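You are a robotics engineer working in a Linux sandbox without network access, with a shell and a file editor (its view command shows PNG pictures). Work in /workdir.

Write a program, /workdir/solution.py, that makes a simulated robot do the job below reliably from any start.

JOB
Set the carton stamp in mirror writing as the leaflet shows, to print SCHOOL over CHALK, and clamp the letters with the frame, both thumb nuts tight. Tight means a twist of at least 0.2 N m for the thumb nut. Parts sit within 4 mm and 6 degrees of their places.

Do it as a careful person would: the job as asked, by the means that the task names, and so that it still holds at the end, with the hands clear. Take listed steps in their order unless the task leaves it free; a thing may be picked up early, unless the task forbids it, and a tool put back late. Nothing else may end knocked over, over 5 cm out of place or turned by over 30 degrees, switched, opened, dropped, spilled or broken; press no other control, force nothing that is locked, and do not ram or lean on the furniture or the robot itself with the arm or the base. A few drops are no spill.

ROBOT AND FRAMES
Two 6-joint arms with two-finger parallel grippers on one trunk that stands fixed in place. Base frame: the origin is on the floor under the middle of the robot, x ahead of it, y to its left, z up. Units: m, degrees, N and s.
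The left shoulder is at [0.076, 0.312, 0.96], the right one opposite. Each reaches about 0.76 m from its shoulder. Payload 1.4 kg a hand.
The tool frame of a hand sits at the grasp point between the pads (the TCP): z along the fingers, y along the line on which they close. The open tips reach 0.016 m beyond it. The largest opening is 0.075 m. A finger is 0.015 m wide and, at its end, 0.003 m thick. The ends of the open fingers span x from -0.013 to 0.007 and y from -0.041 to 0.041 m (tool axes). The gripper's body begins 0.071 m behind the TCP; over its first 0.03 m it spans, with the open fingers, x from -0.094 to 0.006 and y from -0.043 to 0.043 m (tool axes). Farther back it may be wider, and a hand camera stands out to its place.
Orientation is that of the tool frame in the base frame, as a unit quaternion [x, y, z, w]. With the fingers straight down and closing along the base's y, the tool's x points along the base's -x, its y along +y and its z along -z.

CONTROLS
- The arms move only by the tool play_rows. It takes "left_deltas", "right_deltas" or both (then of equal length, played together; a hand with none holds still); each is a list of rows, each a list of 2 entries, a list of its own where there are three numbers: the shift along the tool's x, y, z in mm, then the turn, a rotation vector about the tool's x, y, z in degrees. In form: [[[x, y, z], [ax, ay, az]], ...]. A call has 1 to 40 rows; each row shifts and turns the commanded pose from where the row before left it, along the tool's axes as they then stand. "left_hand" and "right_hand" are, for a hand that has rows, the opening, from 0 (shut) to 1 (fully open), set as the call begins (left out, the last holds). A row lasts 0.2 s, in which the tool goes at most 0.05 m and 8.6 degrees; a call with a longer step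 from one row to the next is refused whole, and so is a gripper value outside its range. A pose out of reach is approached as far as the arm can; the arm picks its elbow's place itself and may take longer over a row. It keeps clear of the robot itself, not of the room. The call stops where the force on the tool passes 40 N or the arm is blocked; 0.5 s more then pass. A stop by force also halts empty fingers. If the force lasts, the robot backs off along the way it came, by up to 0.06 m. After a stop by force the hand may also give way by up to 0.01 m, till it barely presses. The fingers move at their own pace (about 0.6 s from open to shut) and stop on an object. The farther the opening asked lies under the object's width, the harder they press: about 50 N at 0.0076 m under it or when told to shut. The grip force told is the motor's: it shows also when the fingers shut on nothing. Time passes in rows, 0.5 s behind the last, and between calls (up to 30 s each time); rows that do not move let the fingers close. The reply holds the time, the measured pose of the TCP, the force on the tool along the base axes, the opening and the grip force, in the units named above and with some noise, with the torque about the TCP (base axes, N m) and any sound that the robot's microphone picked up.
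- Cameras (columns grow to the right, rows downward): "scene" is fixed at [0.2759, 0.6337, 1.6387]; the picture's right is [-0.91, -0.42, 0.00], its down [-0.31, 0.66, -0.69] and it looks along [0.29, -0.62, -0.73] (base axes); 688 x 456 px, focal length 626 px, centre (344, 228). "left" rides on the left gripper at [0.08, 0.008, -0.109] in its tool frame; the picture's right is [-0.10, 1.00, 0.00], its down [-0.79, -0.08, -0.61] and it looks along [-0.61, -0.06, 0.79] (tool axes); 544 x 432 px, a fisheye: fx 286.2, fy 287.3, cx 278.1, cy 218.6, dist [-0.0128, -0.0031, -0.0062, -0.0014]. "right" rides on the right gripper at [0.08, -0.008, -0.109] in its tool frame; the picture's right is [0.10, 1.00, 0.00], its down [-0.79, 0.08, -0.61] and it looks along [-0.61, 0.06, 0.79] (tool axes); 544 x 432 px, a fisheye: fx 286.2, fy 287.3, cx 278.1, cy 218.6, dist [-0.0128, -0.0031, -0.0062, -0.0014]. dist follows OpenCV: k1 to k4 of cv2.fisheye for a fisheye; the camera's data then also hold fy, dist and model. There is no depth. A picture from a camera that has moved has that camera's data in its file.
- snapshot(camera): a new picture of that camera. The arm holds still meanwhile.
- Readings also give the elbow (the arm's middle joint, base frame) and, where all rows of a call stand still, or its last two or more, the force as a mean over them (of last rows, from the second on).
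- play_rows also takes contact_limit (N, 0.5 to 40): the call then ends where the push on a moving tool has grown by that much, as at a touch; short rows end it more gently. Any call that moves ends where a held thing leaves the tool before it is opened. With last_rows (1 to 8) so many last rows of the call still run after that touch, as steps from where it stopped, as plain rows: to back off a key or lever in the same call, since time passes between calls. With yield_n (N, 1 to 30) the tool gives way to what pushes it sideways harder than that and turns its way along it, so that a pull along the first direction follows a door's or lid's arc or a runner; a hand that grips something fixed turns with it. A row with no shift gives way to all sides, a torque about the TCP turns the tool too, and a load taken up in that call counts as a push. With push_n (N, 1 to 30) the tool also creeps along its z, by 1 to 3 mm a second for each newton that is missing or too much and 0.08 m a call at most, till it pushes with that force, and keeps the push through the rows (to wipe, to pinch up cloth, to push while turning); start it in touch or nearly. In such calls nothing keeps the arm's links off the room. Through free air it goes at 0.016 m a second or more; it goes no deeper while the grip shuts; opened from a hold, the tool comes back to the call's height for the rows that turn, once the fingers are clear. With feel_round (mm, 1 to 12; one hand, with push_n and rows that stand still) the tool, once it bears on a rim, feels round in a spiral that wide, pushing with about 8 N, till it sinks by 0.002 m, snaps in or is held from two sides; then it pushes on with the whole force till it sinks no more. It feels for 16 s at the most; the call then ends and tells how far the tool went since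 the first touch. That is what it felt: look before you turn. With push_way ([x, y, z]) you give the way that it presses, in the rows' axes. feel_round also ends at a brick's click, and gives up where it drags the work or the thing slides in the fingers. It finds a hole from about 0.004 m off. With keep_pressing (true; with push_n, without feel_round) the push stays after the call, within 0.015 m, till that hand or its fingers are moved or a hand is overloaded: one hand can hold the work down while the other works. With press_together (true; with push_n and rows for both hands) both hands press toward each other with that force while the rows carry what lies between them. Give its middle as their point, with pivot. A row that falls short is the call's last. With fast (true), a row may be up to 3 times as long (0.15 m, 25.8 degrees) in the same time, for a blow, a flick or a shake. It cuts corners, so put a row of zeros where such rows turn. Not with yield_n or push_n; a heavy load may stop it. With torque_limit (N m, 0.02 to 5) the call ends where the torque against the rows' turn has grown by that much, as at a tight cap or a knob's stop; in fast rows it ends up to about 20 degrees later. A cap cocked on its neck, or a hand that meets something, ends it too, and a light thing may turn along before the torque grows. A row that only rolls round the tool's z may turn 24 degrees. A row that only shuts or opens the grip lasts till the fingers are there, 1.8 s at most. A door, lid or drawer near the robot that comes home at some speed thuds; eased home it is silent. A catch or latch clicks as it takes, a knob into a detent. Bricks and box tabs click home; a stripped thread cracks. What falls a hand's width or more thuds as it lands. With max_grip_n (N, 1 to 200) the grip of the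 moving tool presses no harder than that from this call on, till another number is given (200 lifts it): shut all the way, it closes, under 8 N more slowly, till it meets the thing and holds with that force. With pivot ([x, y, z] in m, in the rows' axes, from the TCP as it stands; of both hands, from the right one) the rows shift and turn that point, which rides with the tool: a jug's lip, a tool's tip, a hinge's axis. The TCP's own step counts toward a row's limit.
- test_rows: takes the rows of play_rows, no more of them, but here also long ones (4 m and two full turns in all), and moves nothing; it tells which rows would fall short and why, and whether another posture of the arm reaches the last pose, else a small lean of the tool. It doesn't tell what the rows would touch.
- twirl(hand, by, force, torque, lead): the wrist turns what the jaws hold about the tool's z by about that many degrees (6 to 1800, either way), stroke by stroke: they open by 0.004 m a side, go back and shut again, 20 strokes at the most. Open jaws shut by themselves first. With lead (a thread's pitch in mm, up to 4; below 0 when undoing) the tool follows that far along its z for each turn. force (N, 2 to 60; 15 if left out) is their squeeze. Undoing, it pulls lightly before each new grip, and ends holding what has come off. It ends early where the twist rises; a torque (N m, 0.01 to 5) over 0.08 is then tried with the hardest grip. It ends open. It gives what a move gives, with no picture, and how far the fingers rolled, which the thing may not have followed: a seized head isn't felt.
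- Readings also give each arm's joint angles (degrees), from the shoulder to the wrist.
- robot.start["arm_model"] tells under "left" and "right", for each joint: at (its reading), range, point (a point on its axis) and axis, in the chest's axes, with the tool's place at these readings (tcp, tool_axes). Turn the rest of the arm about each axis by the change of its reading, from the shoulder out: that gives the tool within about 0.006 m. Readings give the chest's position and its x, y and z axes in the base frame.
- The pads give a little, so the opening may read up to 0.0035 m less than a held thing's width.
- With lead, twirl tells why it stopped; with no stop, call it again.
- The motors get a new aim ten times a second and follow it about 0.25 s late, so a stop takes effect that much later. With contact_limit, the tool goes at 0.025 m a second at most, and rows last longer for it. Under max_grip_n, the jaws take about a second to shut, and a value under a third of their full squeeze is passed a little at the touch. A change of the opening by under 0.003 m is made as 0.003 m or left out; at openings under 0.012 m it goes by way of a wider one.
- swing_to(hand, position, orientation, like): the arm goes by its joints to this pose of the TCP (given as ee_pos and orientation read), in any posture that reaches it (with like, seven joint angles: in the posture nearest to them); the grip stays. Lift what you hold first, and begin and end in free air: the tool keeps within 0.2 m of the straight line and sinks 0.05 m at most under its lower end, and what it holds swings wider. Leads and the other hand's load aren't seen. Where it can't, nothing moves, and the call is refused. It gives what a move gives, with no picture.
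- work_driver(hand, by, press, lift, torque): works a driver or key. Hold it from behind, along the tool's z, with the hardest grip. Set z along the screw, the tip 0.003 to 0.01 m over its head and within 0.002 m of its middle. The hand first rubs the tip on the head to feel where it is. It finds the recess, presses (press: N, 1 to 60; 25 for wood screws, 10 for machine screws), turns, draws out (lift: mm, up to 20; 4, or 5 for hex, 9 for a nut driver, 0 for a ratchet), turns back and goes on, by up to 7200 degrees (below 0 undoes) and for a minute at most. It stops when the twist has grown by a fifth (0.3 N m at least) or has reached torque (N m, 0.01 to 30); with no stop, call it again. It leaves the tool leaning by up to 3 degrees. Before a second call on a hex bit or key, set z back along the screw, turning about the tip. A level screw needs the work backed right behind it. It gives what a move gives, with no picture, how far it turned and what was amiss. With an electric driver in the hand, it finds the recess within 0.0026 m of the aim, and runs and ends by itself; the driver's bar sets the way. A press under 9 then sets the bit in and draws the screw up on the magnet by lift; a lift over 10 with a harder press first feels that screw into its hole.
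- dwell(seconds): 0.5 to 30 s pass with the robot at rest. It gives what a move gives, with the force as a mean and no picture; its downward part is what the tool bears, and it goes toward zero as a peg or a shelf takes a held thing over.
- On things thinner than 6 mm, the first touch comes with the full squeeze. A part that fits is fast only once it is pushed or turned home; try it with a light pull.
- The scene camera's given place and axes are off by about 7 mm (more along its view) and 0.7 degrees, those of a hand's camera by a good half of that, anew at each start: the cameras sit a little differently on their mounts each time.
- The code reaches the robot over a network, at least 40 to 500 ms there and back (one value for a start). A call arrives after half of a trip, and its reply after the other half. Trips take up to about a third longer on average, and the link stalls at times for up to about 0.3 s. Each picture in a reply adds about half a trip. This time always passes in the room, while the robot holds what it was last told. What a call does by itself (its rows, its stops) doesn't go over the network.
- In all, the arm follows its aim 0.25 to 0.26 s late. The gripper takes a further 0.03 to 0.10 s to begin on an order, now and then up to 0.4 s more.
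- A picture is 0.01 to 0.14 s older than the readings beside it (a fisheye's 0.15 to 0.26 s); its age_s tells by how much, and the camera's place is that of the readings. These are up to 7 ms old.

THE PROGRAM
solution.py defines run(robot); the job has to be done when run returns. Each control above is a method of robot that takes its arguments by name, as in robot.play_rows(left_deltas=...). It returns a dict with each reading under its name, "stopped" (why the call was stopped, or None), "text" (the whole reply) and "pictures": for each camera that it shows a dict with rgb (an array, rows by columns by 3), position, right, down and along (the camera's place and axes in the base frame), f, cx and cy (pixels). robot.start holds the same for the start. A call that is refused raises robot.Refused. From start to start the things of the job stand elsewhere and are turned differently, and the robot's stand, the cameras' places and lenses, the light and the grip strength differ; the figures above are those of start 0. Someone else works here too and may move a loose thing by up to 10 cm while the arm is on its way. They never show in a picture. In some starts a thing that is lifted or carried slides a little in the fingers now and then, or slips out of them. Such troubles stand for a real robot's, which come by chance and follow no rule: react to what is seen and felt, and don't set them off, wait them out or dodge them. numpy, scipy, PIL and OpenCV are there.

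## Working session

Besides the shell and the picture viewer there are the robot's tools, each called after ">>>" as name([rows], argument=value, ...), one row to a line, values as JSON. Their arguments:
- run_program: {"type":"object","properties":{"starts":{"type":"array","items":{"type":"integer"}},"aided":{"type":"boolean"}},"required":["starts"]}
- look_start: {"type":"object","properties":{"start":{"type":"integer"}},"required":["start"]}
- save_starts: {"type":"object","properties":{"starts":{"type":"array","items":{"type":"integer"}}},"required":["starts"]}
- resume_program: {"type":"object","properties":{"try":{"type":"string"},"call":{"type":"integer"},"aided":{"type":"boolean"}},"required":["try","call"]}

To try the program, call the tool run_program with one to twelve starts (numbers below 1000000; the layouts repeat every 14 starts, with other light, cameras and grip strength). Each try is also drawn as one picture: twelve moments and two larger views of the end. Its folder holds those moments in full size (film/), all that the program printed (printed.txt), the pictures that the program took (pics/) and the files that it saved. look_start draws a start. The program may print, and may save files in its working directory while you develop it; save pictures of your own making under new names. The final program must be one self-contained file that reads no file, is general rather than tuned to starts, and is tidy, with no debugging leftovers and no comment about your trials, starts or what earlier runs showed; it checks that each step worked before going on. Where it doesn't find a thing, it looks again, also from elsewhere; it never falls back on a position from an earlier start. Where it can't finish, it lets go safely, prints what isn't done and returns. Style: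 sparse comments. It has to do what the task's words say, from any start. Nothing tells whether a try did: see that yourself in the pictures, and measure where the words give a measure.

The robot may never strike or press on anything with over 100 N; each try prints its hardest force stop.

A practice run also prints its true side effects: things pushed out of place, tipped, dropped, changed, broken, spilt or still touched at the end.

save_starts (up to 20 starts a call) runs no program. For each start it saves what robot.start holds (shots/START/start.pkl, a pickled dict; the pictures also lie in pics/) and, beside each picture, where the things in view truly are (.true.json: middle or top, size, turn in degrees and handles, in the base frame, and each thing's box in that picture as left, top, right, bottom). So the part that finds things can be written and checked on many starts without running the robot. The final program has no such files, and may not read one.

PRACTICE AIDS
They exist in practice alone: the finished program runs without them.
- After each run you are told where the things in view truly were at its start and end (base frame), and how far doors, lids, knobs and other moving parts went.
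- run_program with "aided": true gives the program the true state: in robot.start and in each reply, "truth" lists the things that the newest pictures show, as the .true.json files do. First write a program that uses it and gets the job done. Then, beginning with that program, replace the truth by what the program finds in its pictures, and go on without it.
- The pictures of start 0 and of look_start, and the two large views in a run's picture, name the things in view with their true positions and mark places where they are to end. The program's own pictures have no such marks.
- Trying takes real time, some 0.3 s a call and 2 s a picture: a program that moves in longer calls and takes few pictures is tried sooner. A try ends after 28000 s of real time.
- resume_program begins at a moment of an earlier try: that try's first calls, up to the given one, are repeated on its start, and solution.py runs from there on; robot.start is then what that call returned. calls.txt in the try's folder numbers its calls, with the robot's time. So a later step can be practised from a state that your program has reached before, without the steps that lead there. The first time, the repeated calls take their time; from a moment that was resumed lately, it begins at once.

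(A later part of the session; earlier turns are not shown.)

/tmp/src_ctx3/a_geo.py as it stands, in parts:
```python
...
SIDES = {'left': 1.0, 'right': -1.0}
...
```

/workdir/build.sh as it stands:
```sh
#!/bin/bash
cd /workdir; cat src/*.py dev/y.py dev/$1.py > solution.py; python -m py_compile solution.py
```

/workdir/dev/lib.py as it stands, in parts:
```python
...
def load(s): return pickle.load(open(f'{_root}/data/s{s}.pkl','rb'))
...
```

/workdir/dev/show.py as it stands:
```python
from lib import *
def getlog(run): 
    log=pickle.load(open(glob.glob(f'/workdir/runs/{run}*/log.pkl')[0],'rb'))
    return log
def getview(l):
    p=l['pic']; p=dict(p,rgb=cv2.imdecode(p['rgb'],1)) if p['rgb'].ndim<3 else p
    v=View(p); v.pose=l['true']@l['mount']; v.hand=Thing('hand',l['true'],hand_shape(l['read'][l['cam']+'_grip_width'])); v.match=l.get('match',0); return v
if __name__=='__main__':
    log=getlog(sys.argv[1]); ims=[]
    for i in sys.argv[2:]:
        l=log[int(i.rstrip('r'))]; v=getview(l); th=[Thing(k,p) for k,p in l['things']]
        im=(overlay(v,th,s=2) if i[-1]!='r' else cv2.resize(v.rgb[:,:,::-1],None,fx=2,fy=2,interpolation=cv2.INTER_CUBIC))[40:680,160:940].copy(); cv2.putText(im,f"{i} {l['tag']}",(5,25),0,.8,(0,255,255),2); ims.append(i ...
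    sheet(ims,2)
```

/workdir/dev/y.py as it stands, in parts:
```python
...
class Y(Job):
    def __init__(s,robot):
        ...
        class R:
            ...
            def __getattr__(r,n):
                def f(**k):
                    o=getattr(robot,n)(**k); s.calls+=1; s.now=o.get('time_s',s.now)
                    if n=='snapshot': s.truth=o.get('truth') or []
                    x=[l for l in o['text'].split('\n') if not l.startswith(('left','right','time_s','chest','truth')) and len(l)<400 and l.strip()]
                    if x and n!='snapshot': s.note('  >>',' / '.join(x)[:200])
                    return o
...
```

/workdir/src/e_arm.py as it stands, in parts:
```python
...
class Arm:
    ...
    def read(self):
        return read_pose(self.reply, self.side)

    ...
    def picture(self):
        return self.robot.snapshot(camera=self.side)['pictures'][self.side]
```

>>> run_program(starts=[3,8])

```text
start 3: the program ran to its end; ended at 8 s after 2 calls; force stops 0; side effects: none; picture: runs/019_start3/film.png
truly, at the start (base frame, m): letter s block middle [0.588, -0.271, 0.766], turned -8.0 degrees; letter c block middle [0.532, 0.303, 0.766], turned -7.0 degrees; letter h block middle [0.651, -0.189, 0.766], turned 48.0 degrees; letter o block middle [0.487, 0.32, 0.766], turned 27.0 degrees; letter o block middle [0.408, -0.201, 0.766], turned 9.0 degrees; letter l block middle [0.447, 0.201, 0.766], turned -86.0 degrees; letter c block middle [0.631, 0.225, 0.766], turned -159.0 degrees; letter h block middle [0.637, -0.261, 0.766], turned -20.0 degrees; letter a block middle [0.566, -0.362, 0.766], turned 38.0 degrees; letter l block middle [0.517, 0.37, 0.755], turned -21.0 degrees; letter k block middle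 [0.606, 0.313, 0.766], turned 96.0 degrees; blank block middle [0.483, 0.252, 0.764], turned 82.0 degrees; clamp frame middle [0.42, -0.02, 0.771], turned -90.0 degrees; thumb nut middle [0.473, 0.368, 0.747], turned 19.0 degrees; thumb nut middle [0.406, -0.353, 0.758], turned 58.0 degrees; letter e block middle [0.49, -0.26, 0.766], turned -90.0 degrees
truly, at the end (base frame, m): letter s block middle [0.588, -0.271, 0.766], turned -8.0 degrees; letter c block middle [0.532, 0.303, 0.766], turned -7.0 degrees; letter h block middle [0.651, -0.189, 0.766], turned 48.0 degrees; letter o block middle [0.487, 0.32, 0.766], turned 27.0 degrees; letter o block middle [0.408, -0.201, 0.766], turned 9.0 degrees; letter l block middle [0.447, 0.201, 0.766], turned -86.0 degrees; letter c block middle [0.631, 0.225, 0.766], turned -159.0 degrees; letter h block middle [0.637, -0.261, 0.766], turned -20.0 degrees; letter a block middle [0.566, -0.362, 0.766], turned 38.0 degrees; letter l block middle [0.517, 0.37, 0.755], turned -21.0 degrees; letter k block middle [0.606, 0.313, 0.766], turned 96.0 degrees; blank block middle [0.483, 0.252, 0.764], turned 82.0 degrees; clamp frame middle [0.42, -0.02, 0.771], turned -90.0 degrees; thumb nut middle [0.473, 0.368, 0.747], turned 19.0 degrees; thumb nut middle [0.406, -0.353, 0.758], turned 58.0 degrees; carton stamp mount middle [0.555, -0.02, 0.787], turned -90.0 degrees
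Traceback (most recent call last):
  File "solution.py", line 1686, in run
    try: j.work(); print('finished',j.now,j.calls,len(j.log))
         ~~~~~~^^
  File "solution.py", line 1634, in work
    self.survey(self.calibrate())
                ~~~~~~~~~~~~~~^^
  File "solution.py", line 1215, in calibrate
    shots = [(arm, arm.picture(), arm.reply) for arm in self.tour()]
                   ~~~~~~~~~~~^^
  File "solution.py", line 677, in picture
    self.reply = self.robot.snapshot(camera=self.side)
                 ~~~~~~~~~~~~~~~~~~~^^^^^^^^^^^^^^^^^^
  File "solution.py", line 1657, in f
    o=getattr(robot,n)(**k); s.calls+=1; s.now=o['time_s']
                                               ~^^^^^^^^^^
KeyError: 'time_s'

start 8: the program ran to its end; ended at 8 s after 2 calls; force stops 0; side effects: none; picture: runs/019_start8/film.png
truly, at the start (base frame, m): letter s block middle [0.645, -0.109, 0.766], turned -98.0 degrees; letter c block middle [0.532, 0.21, 0.766], turned -72.0 degrees; letter h block middle [0.616, -0.238, 0.766], turned -160.0 degrees; letter o block middle [0.441, 0.216, 0.766], turned 73.0 degrees; letter o block middle [0.536, -0.316, 0.766], turned -169.0 degrees; letter l block middle [0.507, 0.111, 0.766], turned -107.0 degrees; letter c block middle [0.561, 0.101, 0.766], turned -54.0 degrees; letter h block middle [0.435, -0.223, 0.766], turned -175.0 degrees; letter a block middle [0.452, -0.441, 0.76], turned -145.0 degrees; letter l block middle [0.629, 0.196, 0.766], turned -70.0 degrees; letter k block middle [0.398, 0.309, 0.75], turned 119.0 degrees; blank block middle [0.424, 0.104, 0.764], turned 122.0 degrees; clamp frame middle [0.42, -0.07, 0.771], turned -90.0 degrees; thumb nut middle [0.495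, 0.275, 0.758], turned 4.0 degrees; thumb nut middle [0.519, -0.403, 0.758], turned -14.0 degrees; letter e block middle [0.49, -0.31, 0.766], turned -90.0 degrees
truly, at the end (base frame, m): letter s block middle [0.645, -0.109, 0.766], turned -98.0 degrees; letter c block middle [0.532, 0.21, 0.766], turned -72.0 degrees; letter h block middle [0.616, -0.238, 0.766], turned -160.0 degrees; letter o block middle [0.441, 0.216, 0.766], turned 73.0 degrees; letter o block middle [0.536, -0.316, 0.766], turned -169.0 degrees; letter l block middle [0.507, 0.111, 0.766], turned -107.0 degrees; letter c block middle [0.561, 0.101, 0.766], turned -54.0 degrees; letter h block middle [0.435, -0.223, 0.766], turned -175.0 degrees; letter a block middle [0.452, -0.441, 0.76], turned -145.0 degrees; letter l block middle [0.629, 0.196, 0.766], turned -70.0 degrees; letter k block middle [0.398, 0.309, 0.75], turned 119.0 degrees; blank block middle [0.424, 0.104, 0.764], turned 122.0 degrees; clamp frame middle [0.42, -0.07, 0.771], turned -90.0 degrees; thumb nut middle [0.495, 0.275, 0.758], turned 4.0 degrees; thumb nut middle [0.519, -0.403, 0.758], turned -14.0 degrees; carton stamp mount middle [0.555, -0.07, 0.787], turned -90.0 degrees
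Traceback (most recent call last):
  File "solution.py", line 1686, in run
    try: j.work(); print('finished',j.now,j.calls,len(j.log))
         ~~~~~~^^
  File "solution.py", line 1634, in work
    self.survey(self.calibrate())
                ~~~~~~~~~~~~~~^^
  File "solution.py", line 1215, in calibrate
    shots = [(arm, arm.picture(), arm.reply) for arm in self.tour()]
                   ~~~~~~~~~~~^^
  File "solution.py", line 677, in picture
    self.reply = self.robot.snapshot(camera=self.side)
                 ~~~~~~~~~~~~~~~~~~~^^^^^^^^^^^^^^^^^^
  File "solution.py", line 1657, in f
    o=getattr(robot,n)(**k); s.calls+=1; s.now=o['time_s']
                                               ~^^^^^^^^^^
KeyError: 'time_s'
```

```bash
cd /workdir && wc -l src/*.py dev/y.py solution.py && grep -c '^def \|^class ' solution.py && grep '^def \|^class ' solution.py | sort | uniq -d; python - <<'EOF'
p='/workdir/src/e_arm.py'; s=open(p).read()
s=s.replace("""        self.reply = self.robot.snapshot(camera=self.side)
        return self.reply['pictures'][self.side]
""","""        return self.robot.snapshot(camera=self.side)['pictures'][self.side]
""")
open(p,'w').write(s)
p='/workdir/dev/y.py'; s=open(p).read()
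s=s.replace("s.now=o['time_s']","s.now=o.get('time_s',s.now)")
open(p,'w').write(s)
EOF
./build.sh full && echo built
```

```text
   141 src/a_geo.py
   187 src/b_shape.py
   183 src/c_view.py
    67 src/d_loc.py
   102 src/e_arm.py
   235 src/f_plan.py
   187 src/g_find.py
   218 src/h_bench.py
   118 src/i_hands.py
   205 src/j_job.py
    40 dev/y.py
  1689 solution.py
  3372 total
75
built
```

>>> run_program(starts=[3,8])

```text
start 3: the program ran to its end; ended at 650 s after 272 calls; force stops 0; side effects: none; picture: runs/020_start3/film.png
truly, at the start (base frame, m): letter s block middle [0.588, -0.271, 0.766], turned -8.0 degrees; letter c block middle [0.532, 0.303, 0.766], turned -7.0 degrees; letter h block middle [0.651, -0.189, 0.766], turned 48.0 degrees; letter o block middle [0.487, 0.32, 0.766], turned 27.0 degrees; letter o block middle [0.408, -0.201, 0.766], turned 9.0 degrees; letter l block middle [0.447, 0.201, 0.766], turned -86.0 degrees; letter c block middle [0.631, 0.225, 0.766], turned -159.0 degrees; letter h block middle [0.637, -0.261, 0.766], turned -20.0 degrees; letter a block middle [0.566, -0.362, 0.766], turned 38.0 degrees; letter l block middle [0.517, 0.37, 0.755], turned -21.0 degrees; letter k block middle [0.606, 0.313, 0.766], turned 96.0 degrees; blank block middle [0.483, 0.252, 0.764], turned 82.0 degrees; clamp frame middle [0.42, -0.02, 0.771], turned -90.0 degrees; thumb nut middle [0.473, 0.368, 0.747], turned 19.0 degrees; thumb nut middle [0.406, -0.353, 0.758], turned 58.0 degrees; letter e block middle [0.49, -0.26, 0.766], turned -90.0 degrees
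truly, at the end (base frame, m): letter s block middle [0.58, -0.071, 0.812], turned -90.0 degrees; letter c block middle [0.529, -0.071, 0.812], turned -90.0 degrees; letter h block middle [0.58, -0.031, 0.812], turned 90.0 degrees; letter o block middle [0.58, 0.008, 0.812], turned -90.0 degrees; letter o block middle [0.58, -0.012, 0.812], turned 90.0 degrees; letter l block middle [0.58, 0.03, 0.812], turned -90.0 degrees; letter c block middle [0.58, -0.051, 0.812], turned -90.0 degrees; letter h block middle [0.528, -0.051, 0.812], turned 90.0 degrees; letter a block middle [0.528, -0.031, 0.812], turned -90.0 degrees; letter l block middle [0.517, 0.37, 0.755], turned -21.0 degrees; letter k block middle [0.606, 0.313, 0.766], turned 96.0 degrees; blank block middle [0.483, 0.252, 0.764], turned 82.0 degrees; clamp frame middle [0.42, -0.02, 0.771], turned -90.0 degrees; thumb nut middle [0.473, 0.368, 0.747], turned 19.0 degrees; thumb nut middle [0.406, -0.353, 0.758], turned 58.0 degrees; letter e block middle [0.49, -0.26, 0.766], turned -90.0 degrees
421 c174 #52 MISHAP the C does not sit in its place
610 c248 #68 MISHAP something has been moved
617 c252 #69 MISHAP something has been moved
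623 c256 #70 MISHAP something has been moved
630 c260 #71 MISHAP something has been moved
637 c264 #72 MISHAP something has been moved
643 c268 #73 MISHAP something has been moved
650 c272 #74 MISHAP something has been moved
GAVE UP something has been moved

start 8: the program ran to its end; ended at 858 s after 369 calls; force stops 0; side effects: none; picture: runs/020_start8/film.png
truly, at the start (base frame, m): letter s block middle [0.645, -0.109, 0.766], turned -98.0 degrees; letter c block middle [0.532, 0.21, 0.766], turned -72.0 degrees; letter h block middle [0.616, -0.238, 0.766], turned -160.0 degrees; letter o block middle [0.441, 0.216, 0.766], turned 73.0 degrees; letter o block middle [0.536, -0.316, 0.766], turned -169.0 degrees; letter l block middle [0.507, 0.111, 0.766], turned -107.0 degrees; letter c block middle [0.561, 0.101, 0.766], turned -54.0 degrees; letter h block middle [0.435, -0.223, 0.766], turned -175.0 degrees; letter a block middle [0.452, -0.441, 0.76], turned -145.0 degrees; letter l block middle [0.629, 0.196, 0.766], turned -70.0 degrees; letter k block middle [0.398, 0.309, 0.75], turned 119.0 degrees; blank block middle [0.424, 0.104, 0.764], turned 122.0 degrees; clamp frame middle [0.42, -0.07, 0.771], turned -90.0 degrees; thumb nut middle [0.495, 0.275, 0.758], turned 4.0 degrees; thumb nut middle [0.519, -0.403, 0.758], turned -14.0 degrees; letter e block middle [0.49, -0.31, 0.766], turned -90.0 degrees
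truly, at the end (base frame, m): letter s block middle [0.581, -0.119, 0.812], turned -90.0 degrees; letter c block middle [0.533, 0.212, 0.766], turned -73.0 degrees; letter h block middle [0.616, -0.237, 0.766], turned -160.0 degrees; letter o block middle [0.442, 0.218, 0.766], turned 73.0 degrees; letter o block middle [0.536, -0.314, 0.766], turned -169.0 degrees; letter l block middle [0.562, 0.133, 0.766], turned -139.0 degrees; letter c block middle [0.399, 0.154, 0.766], turned -111.0 degrees; letter a block middle [0.44, -0.449, 0.75], turned 39.0 degrees; letter l block middle [0.63, 0.197, 0.766], turned -70.0 degrees; letter k block middle [0.398, 0.309, 0.75], turned 119.0 degrees; blank block middle [0.43, 0.12, 0.764], turned 122.0 degrees; clamp frame middle [0.421, -0.068, 0.771], turned -90.0 degrees; thumb nut middle [0.496, 0.277, 0.758], turned 4.0 degrees; thumb nut middle [0.519, -0.401, 0.758], turned -14.0 degrees; stamp kit board middle [0.521, -0.068, 0.762], turned -90.0 degrees; carton stamp mount middle [0.556, -0.068, 0.787], turned -90.0 degrees
393 c166 #84 MISHAP the tipped block is not where it was
404 c170 #85 MISHAP the tipped block is not where it was
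407 c171 #85 MISHAP there is no S that a hand can take
713 c288 #135 MISHAP the right arm stopped: something is in the way
787 c323 #142 MISHAP the C has shifted
794 c327 #143 MISHAP something has been moved
834 c347 #147 MISHAP the right arm stopped: something is in the way
843 c354 #148 MISHAP the right arm stopped: something is in the way
850 c361 #149 MISHAP the right arm stopped: something is in the way
857 c368 #150 MISHAP the right arm stopped: something is in the way
858 c369 #150 MISHAP the right arm stopped: stopped in row 3 (right hand): the arm was blocked (forearm on the other arm); the commanded pose is now t
GAVE UP the right arm stopped: stopped in row 3 (right hand): the arm was blocked (forearm on the other arm); the commanded pose is now the measured one
```

```bash
cd /workdir/runs; cut -c1-170 020_start3/notes.txt | awk 'NR<=48 || /MISHAP|sits|stat/ || ($1>=400 && $1<=470) || ($1>=600 && $1<=625)'
```

```text
41 c21 #-1 mount left 0.69
41 c21 #-1 mount right 0.91
41 c21 #9 drift [0 4] 0.67 0.73 0.63 0.61 0.65 0.62 0.60 0.60 0.58 0.61
41 c21 #19 drift [0 0] 0.67 0.73 0.62 0.61 0.65 0.62 0.60 0.60 0.59 0.60
41 c21 #19 found nut m0.76 e45 (-149,-333,759) y0 t0
41 c21 #19 found E m0.64 e127 (-65,-240,766) y-0 t1
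41 c21 #19 found nut m0.83 e54 (-82,389,748) y0 t0
41 c21 #19 found H m0.55 e60 (97,-168,765) y138 t1
41 c21 #19 found K m0.65 e117 (51,334,766) y-174 t1
41 c21 #19 found S m0.67 e104 (33,-251,766) y83 t2
41 c21 #19 found O m0.74 e116 (-68,341,766) y117 t1
41 c21 #19 found L m0.66 e123 (-108,221,765) y4 t0
41 c21 #19 found O m0.65 e125 (-147,-182,766) y99 t1
41 c21 #19 found L m0.64 e58 (-38,391,756) y69 t1
41 c21 #19 found C m0.72 e111 (-23,323,766) y83 t1
41 c21 #19 found C m0.63 e85 (77,245,766) y-70 t1
41 c21 #19 found H m0.56 e57 (83,-240,765) y-110 t1
41 c21 #19 found R m0.60 e99 (-65,-180,766) y89 t1
41 c21 #19 found A m0.68 e73 (12,-342,766) y127 t1
41 c21 #19 doubt 1.48
76 c27 #22 inspect letter m0.38 e-2 (-226,-85,756) y-78 t135
76 c27 #22 doubt 1.46
103 c34 #25 inspect blank m0.66 e53 (-73,273,764) y-9 t1
103 c34 #25 found blank m0.66 e53 (-73,273,764) y-9 t1
103 c34 #25 plan S m0.67 e104 (33,-251,766) y83 t2 right False 1.24
121 c38 #26 pick S m0.68 e36 (34,-252,766) y82 t1 [0.0 -0.9 -0.3 -1.3 0.3 -0.6] 0.74
126 c40 #26 shut 25.00 [-2.0 0.4 -1.6 -0.0 0.3 0.3]
133 c43 #27 held S m0.51 e13 (-99,-299,804) y179 t0 [-2.8 0.1 -1.1 0.0 -0.3 0.3] 0.72
140 c47 #28 found S m0.71 e39 (-99,-299,765) y180 t0
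140 c47 #28 plan S m0.71 e39 (-99,-299,765) y180 t0 right True 0.19
149 c50 #29 pick S m0.61 e28 (-99,-301,766) y-180 t1 [-0.2 -1.5 0.5 -0.8 -0.4 0.4] 0.85
154 c52 #29 shut 25.30 [-1.4 0.6 -1.1 0.0 0.3 0.3]
167 c56 #30 held S m0.48 e11 (27,-44,855) y0 t10 [-1.2 -0.2 -0.2 0.3 0.5 -0.2] 0.67
174 c59 #30 home [0.5 -0.9 0.9 0.6 -1.2 0.3]
177 c62 #31 sits S m0.66 e31 (26,-49,812) y-2 t3 [-0.0 1.7 0.2 2.5 -0.3 -1.3] 0.57
177 c62 #31 plan C m0.63 e85 (77,245,766) y-70 t1 left False 1.29
191 c66 #32 pick C m0.65 e30 (77,246,766) y-69 t1 [-0.2 1.2 0.3 0.6 -0.5 0.7] 0.83
200 c70 #32 shut 25.00 [0.4 -0.3 0.7 0.1 -0.2 0.2]
206 c73 #33 held C m0.53 e16 (-160,164,800) y-40 t1 [1.3 -0.0 0.9 -0.4 1.4 -0.3] 0.64
213 c77 #34 found C m0.73 e38 (-159,166,765) y-41 t1
213 c77 #34 plan C m0.73 e38 (-159,166,765) y-41 t1 right True 0.20
226 c81 #35 pick C m0.66 e32 (-159,166,766) y-40 t1 [-0.3 -0.2 0.4 0.5 -0.4 0.1] 0.66
233 c84 #35 shut 25.00 [-0.6 0.6 -0.4 -0.2 0.0 0.2]
240 c87 #36 held C m0.47 e10 (27,-24,856) y0 t10 [-0.1 0.1 -0.7 -0.6 1.0 -0.0] 0.69
249 c91 #36 home [0.4 -1.5 -0.3 0.5 -1.2 0.3]
252 c94 #37 sits C m0.62 e21 (26,-30,812) y-1 t1 [-0.2 0.2 -0.0 0.2 -0.5 -0.7] 0.63
252 c94 #37 plan H m0.55 e60 (97,-168,765) y138 t1 right True 0.78
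258 c97 #38 pick H m0.61 e29 (96,-169,766) y-43 t0 [-0.8 -1.3 0.8 -0.9 0.5 -0.8] 0.62
286 c111 #40 sits H m0.59 e20 (26,-9,811) y-0 t0 [-0.2 1.1 -0.3 0.4 -0.2 -0.1] 0.65
317 c126 #43 sits O m0.60 e20 (26,9,812) y-1 t1 [-0.0 -1.2 0.7 1.1 -0.8 -0.5] 0.70
357 c143 #46 sits O m0.69 e36 (26,29,811) y2 t0 [-0.1 -1.3 -0.3 -0.3 -0.2 1.7] 0.71
386 c158 #49 sits L m0.68 e30 (26,49,811) y1 t1 [-0.0 -1.4 -0.5 -0.5 -0.6 1.2] 0.68
403 c165 #50 shut 25.00 [-0.5 -0.0 -1.0 -0.2 0.2 -0.0]
411 c168 #51 held C m0.59 e20 (-27,-45,857) y-1 t10 [-2.0 -0.2 -0.3 0.3 -0.9 0.3] 0.78
418 c171 #51 home [0.9 -2.0 1.7 -0.0 -1.0 0.3]
421 c174 #52 sits C m0.68 e33 (-26,-51,814) y1 t11 [2.5 -0.8 3.0 -1.0 -10.9 1.0] 0.74
421 c174 #52 MISHAP the C does not sit in its place
435 c181 #55 inspect C m0.70 e108 (-26,-51,814) y0 t11
435 c181 #55 found C m0.70 e108 (-26,-51,814) y0 t11
435 c181 #55 found R m0.65 e94 (-66,-179,766) y86 t1
435 c181 #55 plan C m0.70 e108 (-26,-51,814) y0 t11 right True 0.15
464 c185 #56 pick C m0.75 e41 (-26,-51,814) y1 t10 [0.0 0.2 0.2 1.4 0.6 0.5] 0.69
492 c200 #58 sits C m0.69 e32 (-26,-50,812) y0 t1 [0.2 0.3 0.2 0.7 -0.7 0.2] 0.67
532 c217 #61 sits H m0.59 e20 (-27,-30,811) y0 t0 [-0.4 0.5 -0.5 0.0 -0.1 0.2] 0.58
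598 c244 #67 sits A m0.57 e19 (-27,-10,811) y-0 t1 [-0.4 0.5 -0.5 1.2 -0.3 -0.3] 0.66
610 c248 #68 pick L m0.67 e32 (-37,390,755) y68 t0 [0.7 -0.8 -1.0 0.2 0.0 -0.2] 0.61
610 c248 #68 found nut m0.74 e15 (-81,388,747) y-0 t0
610 c248 #68 MISHAP something has been moved
612 c249 #68 plan L m0.64 e58 (-37,390,755) y68 t0 left True 0.12
617 c252 #69 pick L m0.68 e33 (-37,390,754) y69 t0 [0.3 -0.2 -0.5 0.4 0.0 0.4] 0.63
617 c252 #69 found nut m0.77 e23 (-81,388,747) y0 t0
617 c252 #69 MISHAP something has been moved
619 c253 #69 plan L m0.64 e58 (-37,390,754) y69 t0 left True 0.12
623 c256 #70 pick L m0.66 e31 (-37,390,755) y69 t0 [-0.4 0.1 0.2 -0.5 0.1 -0.1] 0.64
623 c256 #70 found nut m0.77 e23 (-82,388,747) y-0 t0
623 c256 #70 MISHAP something has been moved
630 c260 #71 MISHAP something has been moved
637 c264 #72 MISHAP something has been moved
643 c268 #73 MISHAP something has been moved
650 c272 #74 MISHAP something has been moved
650 c272 #74 stat travel [-4.4 -3.5 -10.9 -0.6 -1.1 -0.9] [-1.7 -1.6 -4.7 -0.4 -0.8 -0.5] [1.4 0.1 4.6 0.0 -0.4 -0.1] [3.5 2.2 8.0 0.5 0.6 0.5] [4.8 4.4 10.5 0.7 1.3 0.7]
```

```bash
cd /workdir/runs; cut -c1-150 020_start8/notes.txt | awk '$1<=420' | head -90
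```

```text
40 c21 #-1 mount left 0.73
40 c21 #-1 mount right 0.88
40 c21 #9 drift [-6 11] 0.70 0.68 0.63 0.62 0.67 0.65 0.65 0.56 0.57 0.63
40 c21 #19 drift [-0 0] 0.70 0.68 0.64 0.62 0.66 0.65 0.65 0.56 0.56 0.63
40 c21 #19 found C m0.75 e119 (6,171,766) y36 t1
40 c21 #19 found H m0.64 e121 (61,-168,766) y-70 t1
40 c21 #19 found C m0.77 e175 (-23,280,766) y17 t0
40 c21 #19 found nut m0.80 e74 (-60,345,759) y1 t0
40 c21 #19 found E m0.63 e124 (-65,-240,766) y0 t1
40 c21 #19 found nut m0.77 e69 (-36,-333,759) y1 t0
40 c21 #19 found L m0.72 e112 (75,266,766) y20 t1
40 c21 #19 found O m0.68 e137 (-19,-246,766) y-78 t1
40 c21 #19 found L m0.72 e121 (-48,181,766) y-17 t1
40 c21 #19 found O m0.73 e135 (-114,286,766) y163 t0
40 c21 #19 found R m0.60 e101 (-65,-180,766) y90 t1
40 c21 #19 found H m0.63 e116 (-120,-153,766) y95 t2
40 c21 #19 found S m0.61 e74 (90,-39,766) y-9 t1
40 c21 #19 doubt 1.62
73 c27 #22 inspect blank m0.67 e49 (-132,175,764) y-146 t0
73 c27 #22 found blank m0.67 e49 (-132,175,764) y-146 t0
73 c27 #22 doubt 1.61
98 c34 #25 inspect K m0.51 e43 (-157,379,751) y29 t92
98 c34 #25 found K m0.51 e43 (-157,379,751) y29 t92
98 c34 #25 doubt 1.55
112 c41 #28 inspect letter m0.00 e0 (-114,-385,755) y0 t0
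112 c41 #28 doubt 1.43
129 c48 #31 inspect blank m0.47 e14 (-161,386,751) y-146 t72
129 c48 #31 doubt 1.19
144 c55 #34 inspect letter m0.00 e0 (-130,-361,755) y0 t0
144 c55 #34 doubt 1.15
148 c61 #37 inspect letter m0.00 e0 (-254,-125,755) y0 t0
148 c61 #37 doubt 1.15
163 c68 #40 inspect blank m0.31 e-15 (-181,372,758) y96 t122
163 c68 #40 doubt 1.12
178 c75 #43 inspect nut m0.60 e30 (121,-39,760) y115 t33
178 c75 #43 found nut m0.60 e30 (121,-39,760) y115 t33
178 c75 #43 doubt 1.12
198 c81 #46 inspect nut m0.49 e11 (-65,-172,761) y-152 t41
198 c81 #46 doubt 1.12
207 c87 #49 inspect letter m0.00 e0 (-102,-357,755) y0 t0
236 c109 #59 found R m0.84 e208 (-65,-180,765) y90 t1
236 c109 #59 found C m0.64 e96 (-23,281,765) y17 t1
236 c109 #59 found O m0.81 e185 (-18,-247,765) y-79 t2
236 c109 #59 found L m0.59 e70 (75,266,766) y20 t1
236 c109 #59 found H m0.71 e148 (62,-169,765) y-70 t2
236 c109 #59 found O m0.66 e127 (-114,286,766) y163 t1
236 c109 #59 found nut m0.78 e70 (-60,345,759) y0 t0
236 c109 #59 found L m0.75 e172 (-48,182,765) y-16 t1
236 c109 #59 found nut m0.72 e53 (-36,-333,759) y2 t1
236 c109 #59 doubt 1.74
255 c115 #62 inspect letter m0.63 e34 (-63,-264,771) y101 t73
255 c115 #62 found tipped block m0.63 e34 (-63,-264,771) y101 t73
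255 c115 #62 doubt 1.67
278 c122 #65 inspect blank m0.49 e19 (-158,381,750) y-150 t79
278 c122 #65 doubt 1.61
292 c129 #68 inspect letter m0.65 e32 (115,-40,757) y-7 t51
292 c129 #68 found tipped block m0.65 e32 (115,-40,757) y-7 t51
292 c129 #68 doubt 1.58
325 c136 #71 inspect K m0.51 e42 (-157,379,751) y30 t92
325 c136 #71 found K m0.51 e42 (-157,379,751) y30 t92
325 c136 #71 doubt 1.53
341 c142 #74 inspect C m0.77 e124 (6,171,766) y36 t1
341 c142 #74 found C m0.77 e124 (6,171,766) y36 t1
341 c142 #74 doubt 1.51
356 c148 #77 inspect blank m0.71 e62 (-131,175,764) y31 t0
356 c148 #77 found blank m0.71 e62 (-131,175,764) y31 t0
356 c148 #77 doubt 1.50
367 c155 #80 inspect E m0.81 e111 (-65,-240,766) y0 t1
367 c155 #80 found E m0.81 e111 (-65,-240,766) y0 t1
367 c155 #80 doubt 1.26
370 c161 #83 inspect blank m0.65 e37 (-157,30,786) y91 t146
370 c161 #83 found tipped block m0.65 e37 (-157,30,786) y91 t146
370 c161 #83 plan tipped block m0.65 e37 (-157,30,786) y91 t146 right False 3.87
393 c166 #84 pick tipped block m0.16 e-14 (-153,39,787) y96 t146 [3.3 9.2 1.2 -0.0 0.4 4.9] 0.58
393 c166 #84 MISHAP the tipped block is not where it was
396 c167 #84 plan tipped block m0.63 e34 (-63,-264,771) y101 t73 right False 2.57
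404 c170 #85 pick tipped block m0.16 e-10 (-47,-258,771) y103 t72 [14.1 7.0 0.7 -0.4 1.0 1.8] 0.67
404 c170 #85 MISHAP the tipped block is not where it was
407 c171 #85 MISHAP there is no S that a hand can take
```

View /workdir/runs/020_start8/film.png

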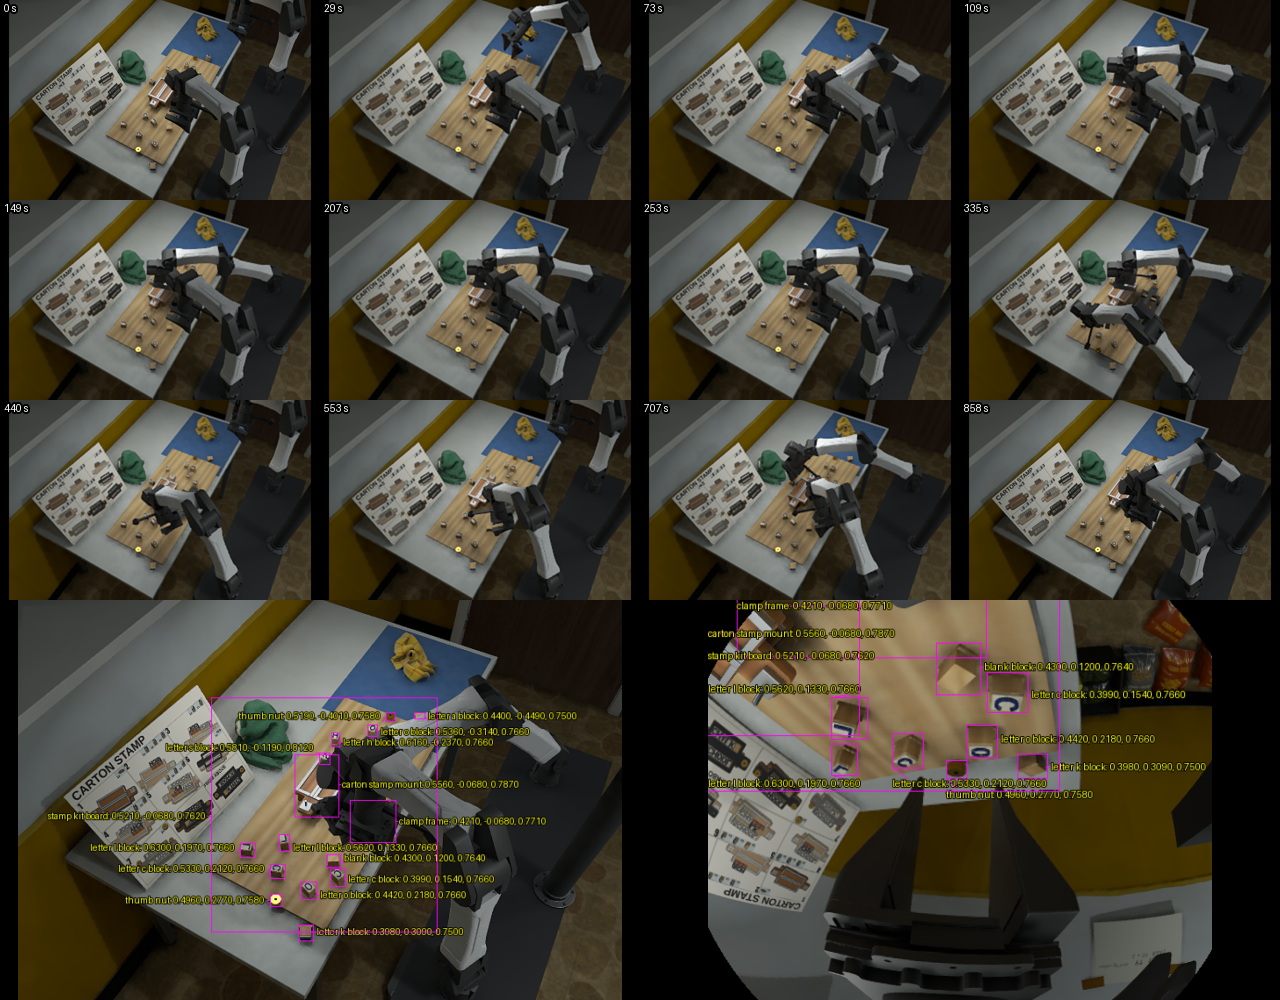

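```bash
cd /workdir/dev; export OMP_NUM_THREADS=1 OPENBLAS_NUM_THREADS=1; python - <<'EOF'
from show import *
for s in list(range(14))+list(range(100,120,2)):
    st=pickle.load(open(f'../shots/{s}/start.pkl','rb'))
    print(s,*[(np.round(st[h+'_ee_pos'],2).tolist(),np.round(st[h+'_joint angles']).astype(int).tolist()) for h in SIDES])
log=getlog('020_start8')
for i in range(23,38):
    l=log[i]; h=l['cam']; print(i,h,l['read'][h+'_ee_pos'],l['read'][h+'_joint angles'],f"{l['match']:.2f}",l['read']['stopped'])
print(log[26]['read']['text'][-700:])
EOF
sed -n 36,46p ../runs/020_start8/calls.txt | cut -c1-200
```

```text
0 ([0.26, 0.47, 0.99], [-36, 5, 0, 97, 78, 90, -35]) ([0.27, -0.45, 1.03], [-31, 6, 0, 87, 86, 91, -31])
1 ([0.24, 0.49, 0.99], [-39, 4, 0, 98, 78, 91, -39]) ([0.28, -0.44, 0.99], [-27, 5, 0, 96, 78, 90, -27])
2 ([0.28, 0.44, 0.99], [-27, 6, 0, 96, 78, 91, -27]) ([0.24, -0.49, 0.99], [-40, 4, 0, 98, 78, 90, -39])
3 ([0.23, 0.49, 1.03], [-42, 3, 0, 91, 85, 91, -42]) ([0.29, -0.42, 0.99], [-24, 6, 0, 96, 78, 90, -24])
4 ([0.31, 0.12, 0.99], [32, 16, 0, 82, 81, 90, 31]) ([0.25, -0.48, 0.99], [-38, 4, 0, 97, 78, 91, -38])
5 ([0.31, 0.25, 0.99], [10, 6, 0, 96, 79, 91, 10]) ([0.29, -0.42, 0.99], [-23, 6, 0, 96, 78, 91, -23])
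6 ([0.29, 0.44, 0.99], [-26, 6, 0, 96, 78, 91, -26]) ([0.24, -0.49, 0.99], [-40, 4, 0, 98, 78, 91, -40])
7 ([0.26, 0.46, 0.99], [-33, 5, 0, 96, 78, 91, -33]) ([0.26, -0.46, 0.99], [-33, 4, 0, 98, 78, 91, -33])
8 ([0.29, 0.16, 0.99], [27, 8, 0, 92, 79, 90, 27]) ([0.28, -0.45, 0.99], [-29, 6, 0, 96, 78, 90, -29])
9 ([0.26, 0.46, 1.03], [-33, 5, 0, 88, 87, 91, -33]) ([0.3, -0.15, 0.99], [27, 9, 0, 92, 78, 90, 27])
10 ([0.32, 0.23, 0.99], [13, 9, 0, 92, 79, 90, 13]) ([0.28, -0.43, 0.99], [-25, 6, 0, 97, 78, 91, -25])
11 ([0.3, 0.15, 1.02], [28, 11, 0, 83, 86, 90, 28]) ([0.26, -0.46, 0.99], [-32, 4, 0, 98, 78, 91, -32])
12 ([0.29, 0.17, 0.99], [26, 7, 0, 94, 78, 90, 26]) ([0.27, -0.45, 1.01], [-31, 5, 0, 92, 83, 91, -31])
13 ([0.29, 0.43, 0.99], [-26, 6, 0, 96, 78, 91, -25]) ([0.24, -0.49, 0.99], [-41, 4, 0, 98, 78, 90, -41])
100 ([0.28, 0.43, 0.99], [-27, 5, 0, 97, 78, 91, -27]) ([0.24, -0.49, 0.99], [-40, 5, 0, 97, 78, 90, -40])
102 ([0.28, 0.44, 0.99], [-28, 5, 0, 97, 78, 91, -28]) ([0.25, -0.48, 0.99], [-38, 4, 0, 98, 78, 91, -38])
104 ([0.28, 0.43, 0.99], [-26, 6, 0, 96, 78, 91, -26]) ([0.24, -0.49, 0.99], [-40, 4, 0, 98, 78, 91, -40])
106 ([0.3, 0.14, 0.99], [29, 12, 0, 88, 80, 90, 29]) ([0.28, -0.45, 1.02], [-29, 6, 0, 88, 86, 90, -29])
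108 ([0.32, 0.23, 0.99], [13, 10, 0, 91, 79, 90, 13]) ([0.28, -0.43, 1.01], [-25, 6, 0, 91, 84, 91, -25])
110 ([0.29, 0.17, 0.99], [26, 7, 0, 94, 78, 90, 26]) ([0.31, -0.12, 0.99], [31, 16, 0, 83, 80, 90, 31])
112 ([0.26, 0.47, 0.99], [-36, 5, 0, 97, 78, 90, -35]) ([0.27, -0.45, 0.99], [-31, 6, 0, 96, 78, 91, -31])
114 ([0.28, 0.44, 0.99], [-27, 5, 0, 96, 78, 91, -27]) ([0.24, -0.49, 1.01], [-40, 4, 0, 93, 83, 90, -40])
116 ([0.28, 0.44, 0.99], [-28, 5, 0, 97, 78, 91, -28]) ([0.25, -0.48, 0.99], [-38, 4, 0, 98, 78, 91, -38])
118 ([0.29, 0.44, 0.99], [-26, 6, 0, 95, 78, 91, -26]) ([0.24, -0.49, 0.99], [-40, 4, 0, 98, 78, 91, -40])
23 left [0.3762, 0.3821, 0.8224] [-30.1, 21.0, 0.0, 122.8, 34.8, 44.6, -92.4] 0.50 None
24 left [0.3585, 0.3299, 0.8318] [-7.8, -2.2, 0.0, 148.9, -2.6, 84.1, -8.5] 0.63 None
25 left [0.4052, 0.3355, 0.8427] [-1.6, 21.1, 0.0, 111.0, 46.5, 83.7, -93.5] 0.88 None
26 right [0.526, -0.1051, 0.8573] [29.5, 73.4, 0.0, 17.8, 82.3, 112.4, 5.6] 0.70 None
27 right [0.526, -0.1052, 0.8569] [29.4, 73.5, 0.0, 17.8, 82.3, 112.4, 5.6] 0.69 None
28 right [0.526, -0.1052, 0.8569] [29.4, 73.5, 0.0, 17.8, 82.3, 112.4, 5.6] 0.70 None
29 left [0.3445, 0.3856, 0.8223] [-33.8, 17.3, 0.0, 128.1, 36.9, 44.8, -97.6] 0.40 None
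30 left [0.3257, 0.3338, 0.8322] [-9.8, -10.0, 0.0, 155.3, -0.9, 83.2, -10.3] 0.60 None
31 left [0.3712, 0.3381, 0.8424] [-2.3, 14.8, 0.0, 119.8, 44.2, 83.8, -94.1] 0.87 None
32 right [0.5247, -0.1042, 0.8528] [29.6, 74.2, 0.0, 17.3, 82.5, 112.4, 5.6] 0.71 None
33 right [0.5251, -0.1048, 0.8525] [29.5, 74.3, 0.0, 17.2, 82.6, 112.4, 5.6] 0.71 None
34 right [0.5251, -0.1048, 0.8525] [29.5, 74.3, 0.0, 17.2, 82.6, 112.4, 5.6] 0.71 None
35 right [0.5251, -0.1048, 0.8525] [29.5, 74.3, 0.0, 17.2, 82.6, 112.4, 5.6] 0.71 None
36 right [0.5221, -0.1079, 0.843] [29.5, 74.3, 0.0, 19.6, 81.6, 112.6, 5.6] 0.75 None
37 right [0.5231, -0.1066, 0.8445] [29.6, 74.3, 0.0, 19.2, 81.6, 112.7, 5.6] 0.74 None
27.2, 7.9, 0.0, 93.8, 77.5, 88.5, 24.9]
left_elbow: [0.1101, 0.2739, 1.222]
right_ee_pos: [0.526, -0.1051, 0.8573]
right_orientation: [-0.191, 0.961, -0.168, 0.111]
right_force: [-0.6, 0.2, 0.0]
right_moment: [-0.04, -0.03, -0.04]
right_grip_width: 0.0751
right_gripper_force: 0.0
right_joint angles: [29.5, 73.4, 0.0, 17.8, 82.3, 112.4, 5.6]
right_elbow: [0.2979, -0.1662, 1.035]
right hand out of reach, approached as far as the arm can: row 1 (row 1: the arm can't take that pose from this posture; short by 0.05 m and 3.0 degrees)
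right joints allow a turn about the tool's z of: [110.0, -120.0]
chest position: [-0.0, -0.0, 0.9601]
chest axes: [[1.0, 0.0, 0.0], [0.0, 1.0, 0.0], [0.0, 0.0, 1.0]]
36 110.1 s play_rows
37 110.2 s snapshot
38 111.1 s play_rows
39 111.2 s snapshot
40 112.2 s play_rows
41 112.2 s snapshot
42 113.5 s play_rows
43 118.5 s play_rows
44 118.6 s snapshot
45 123.0 s play_rows
46 123.0 s snapshot
```

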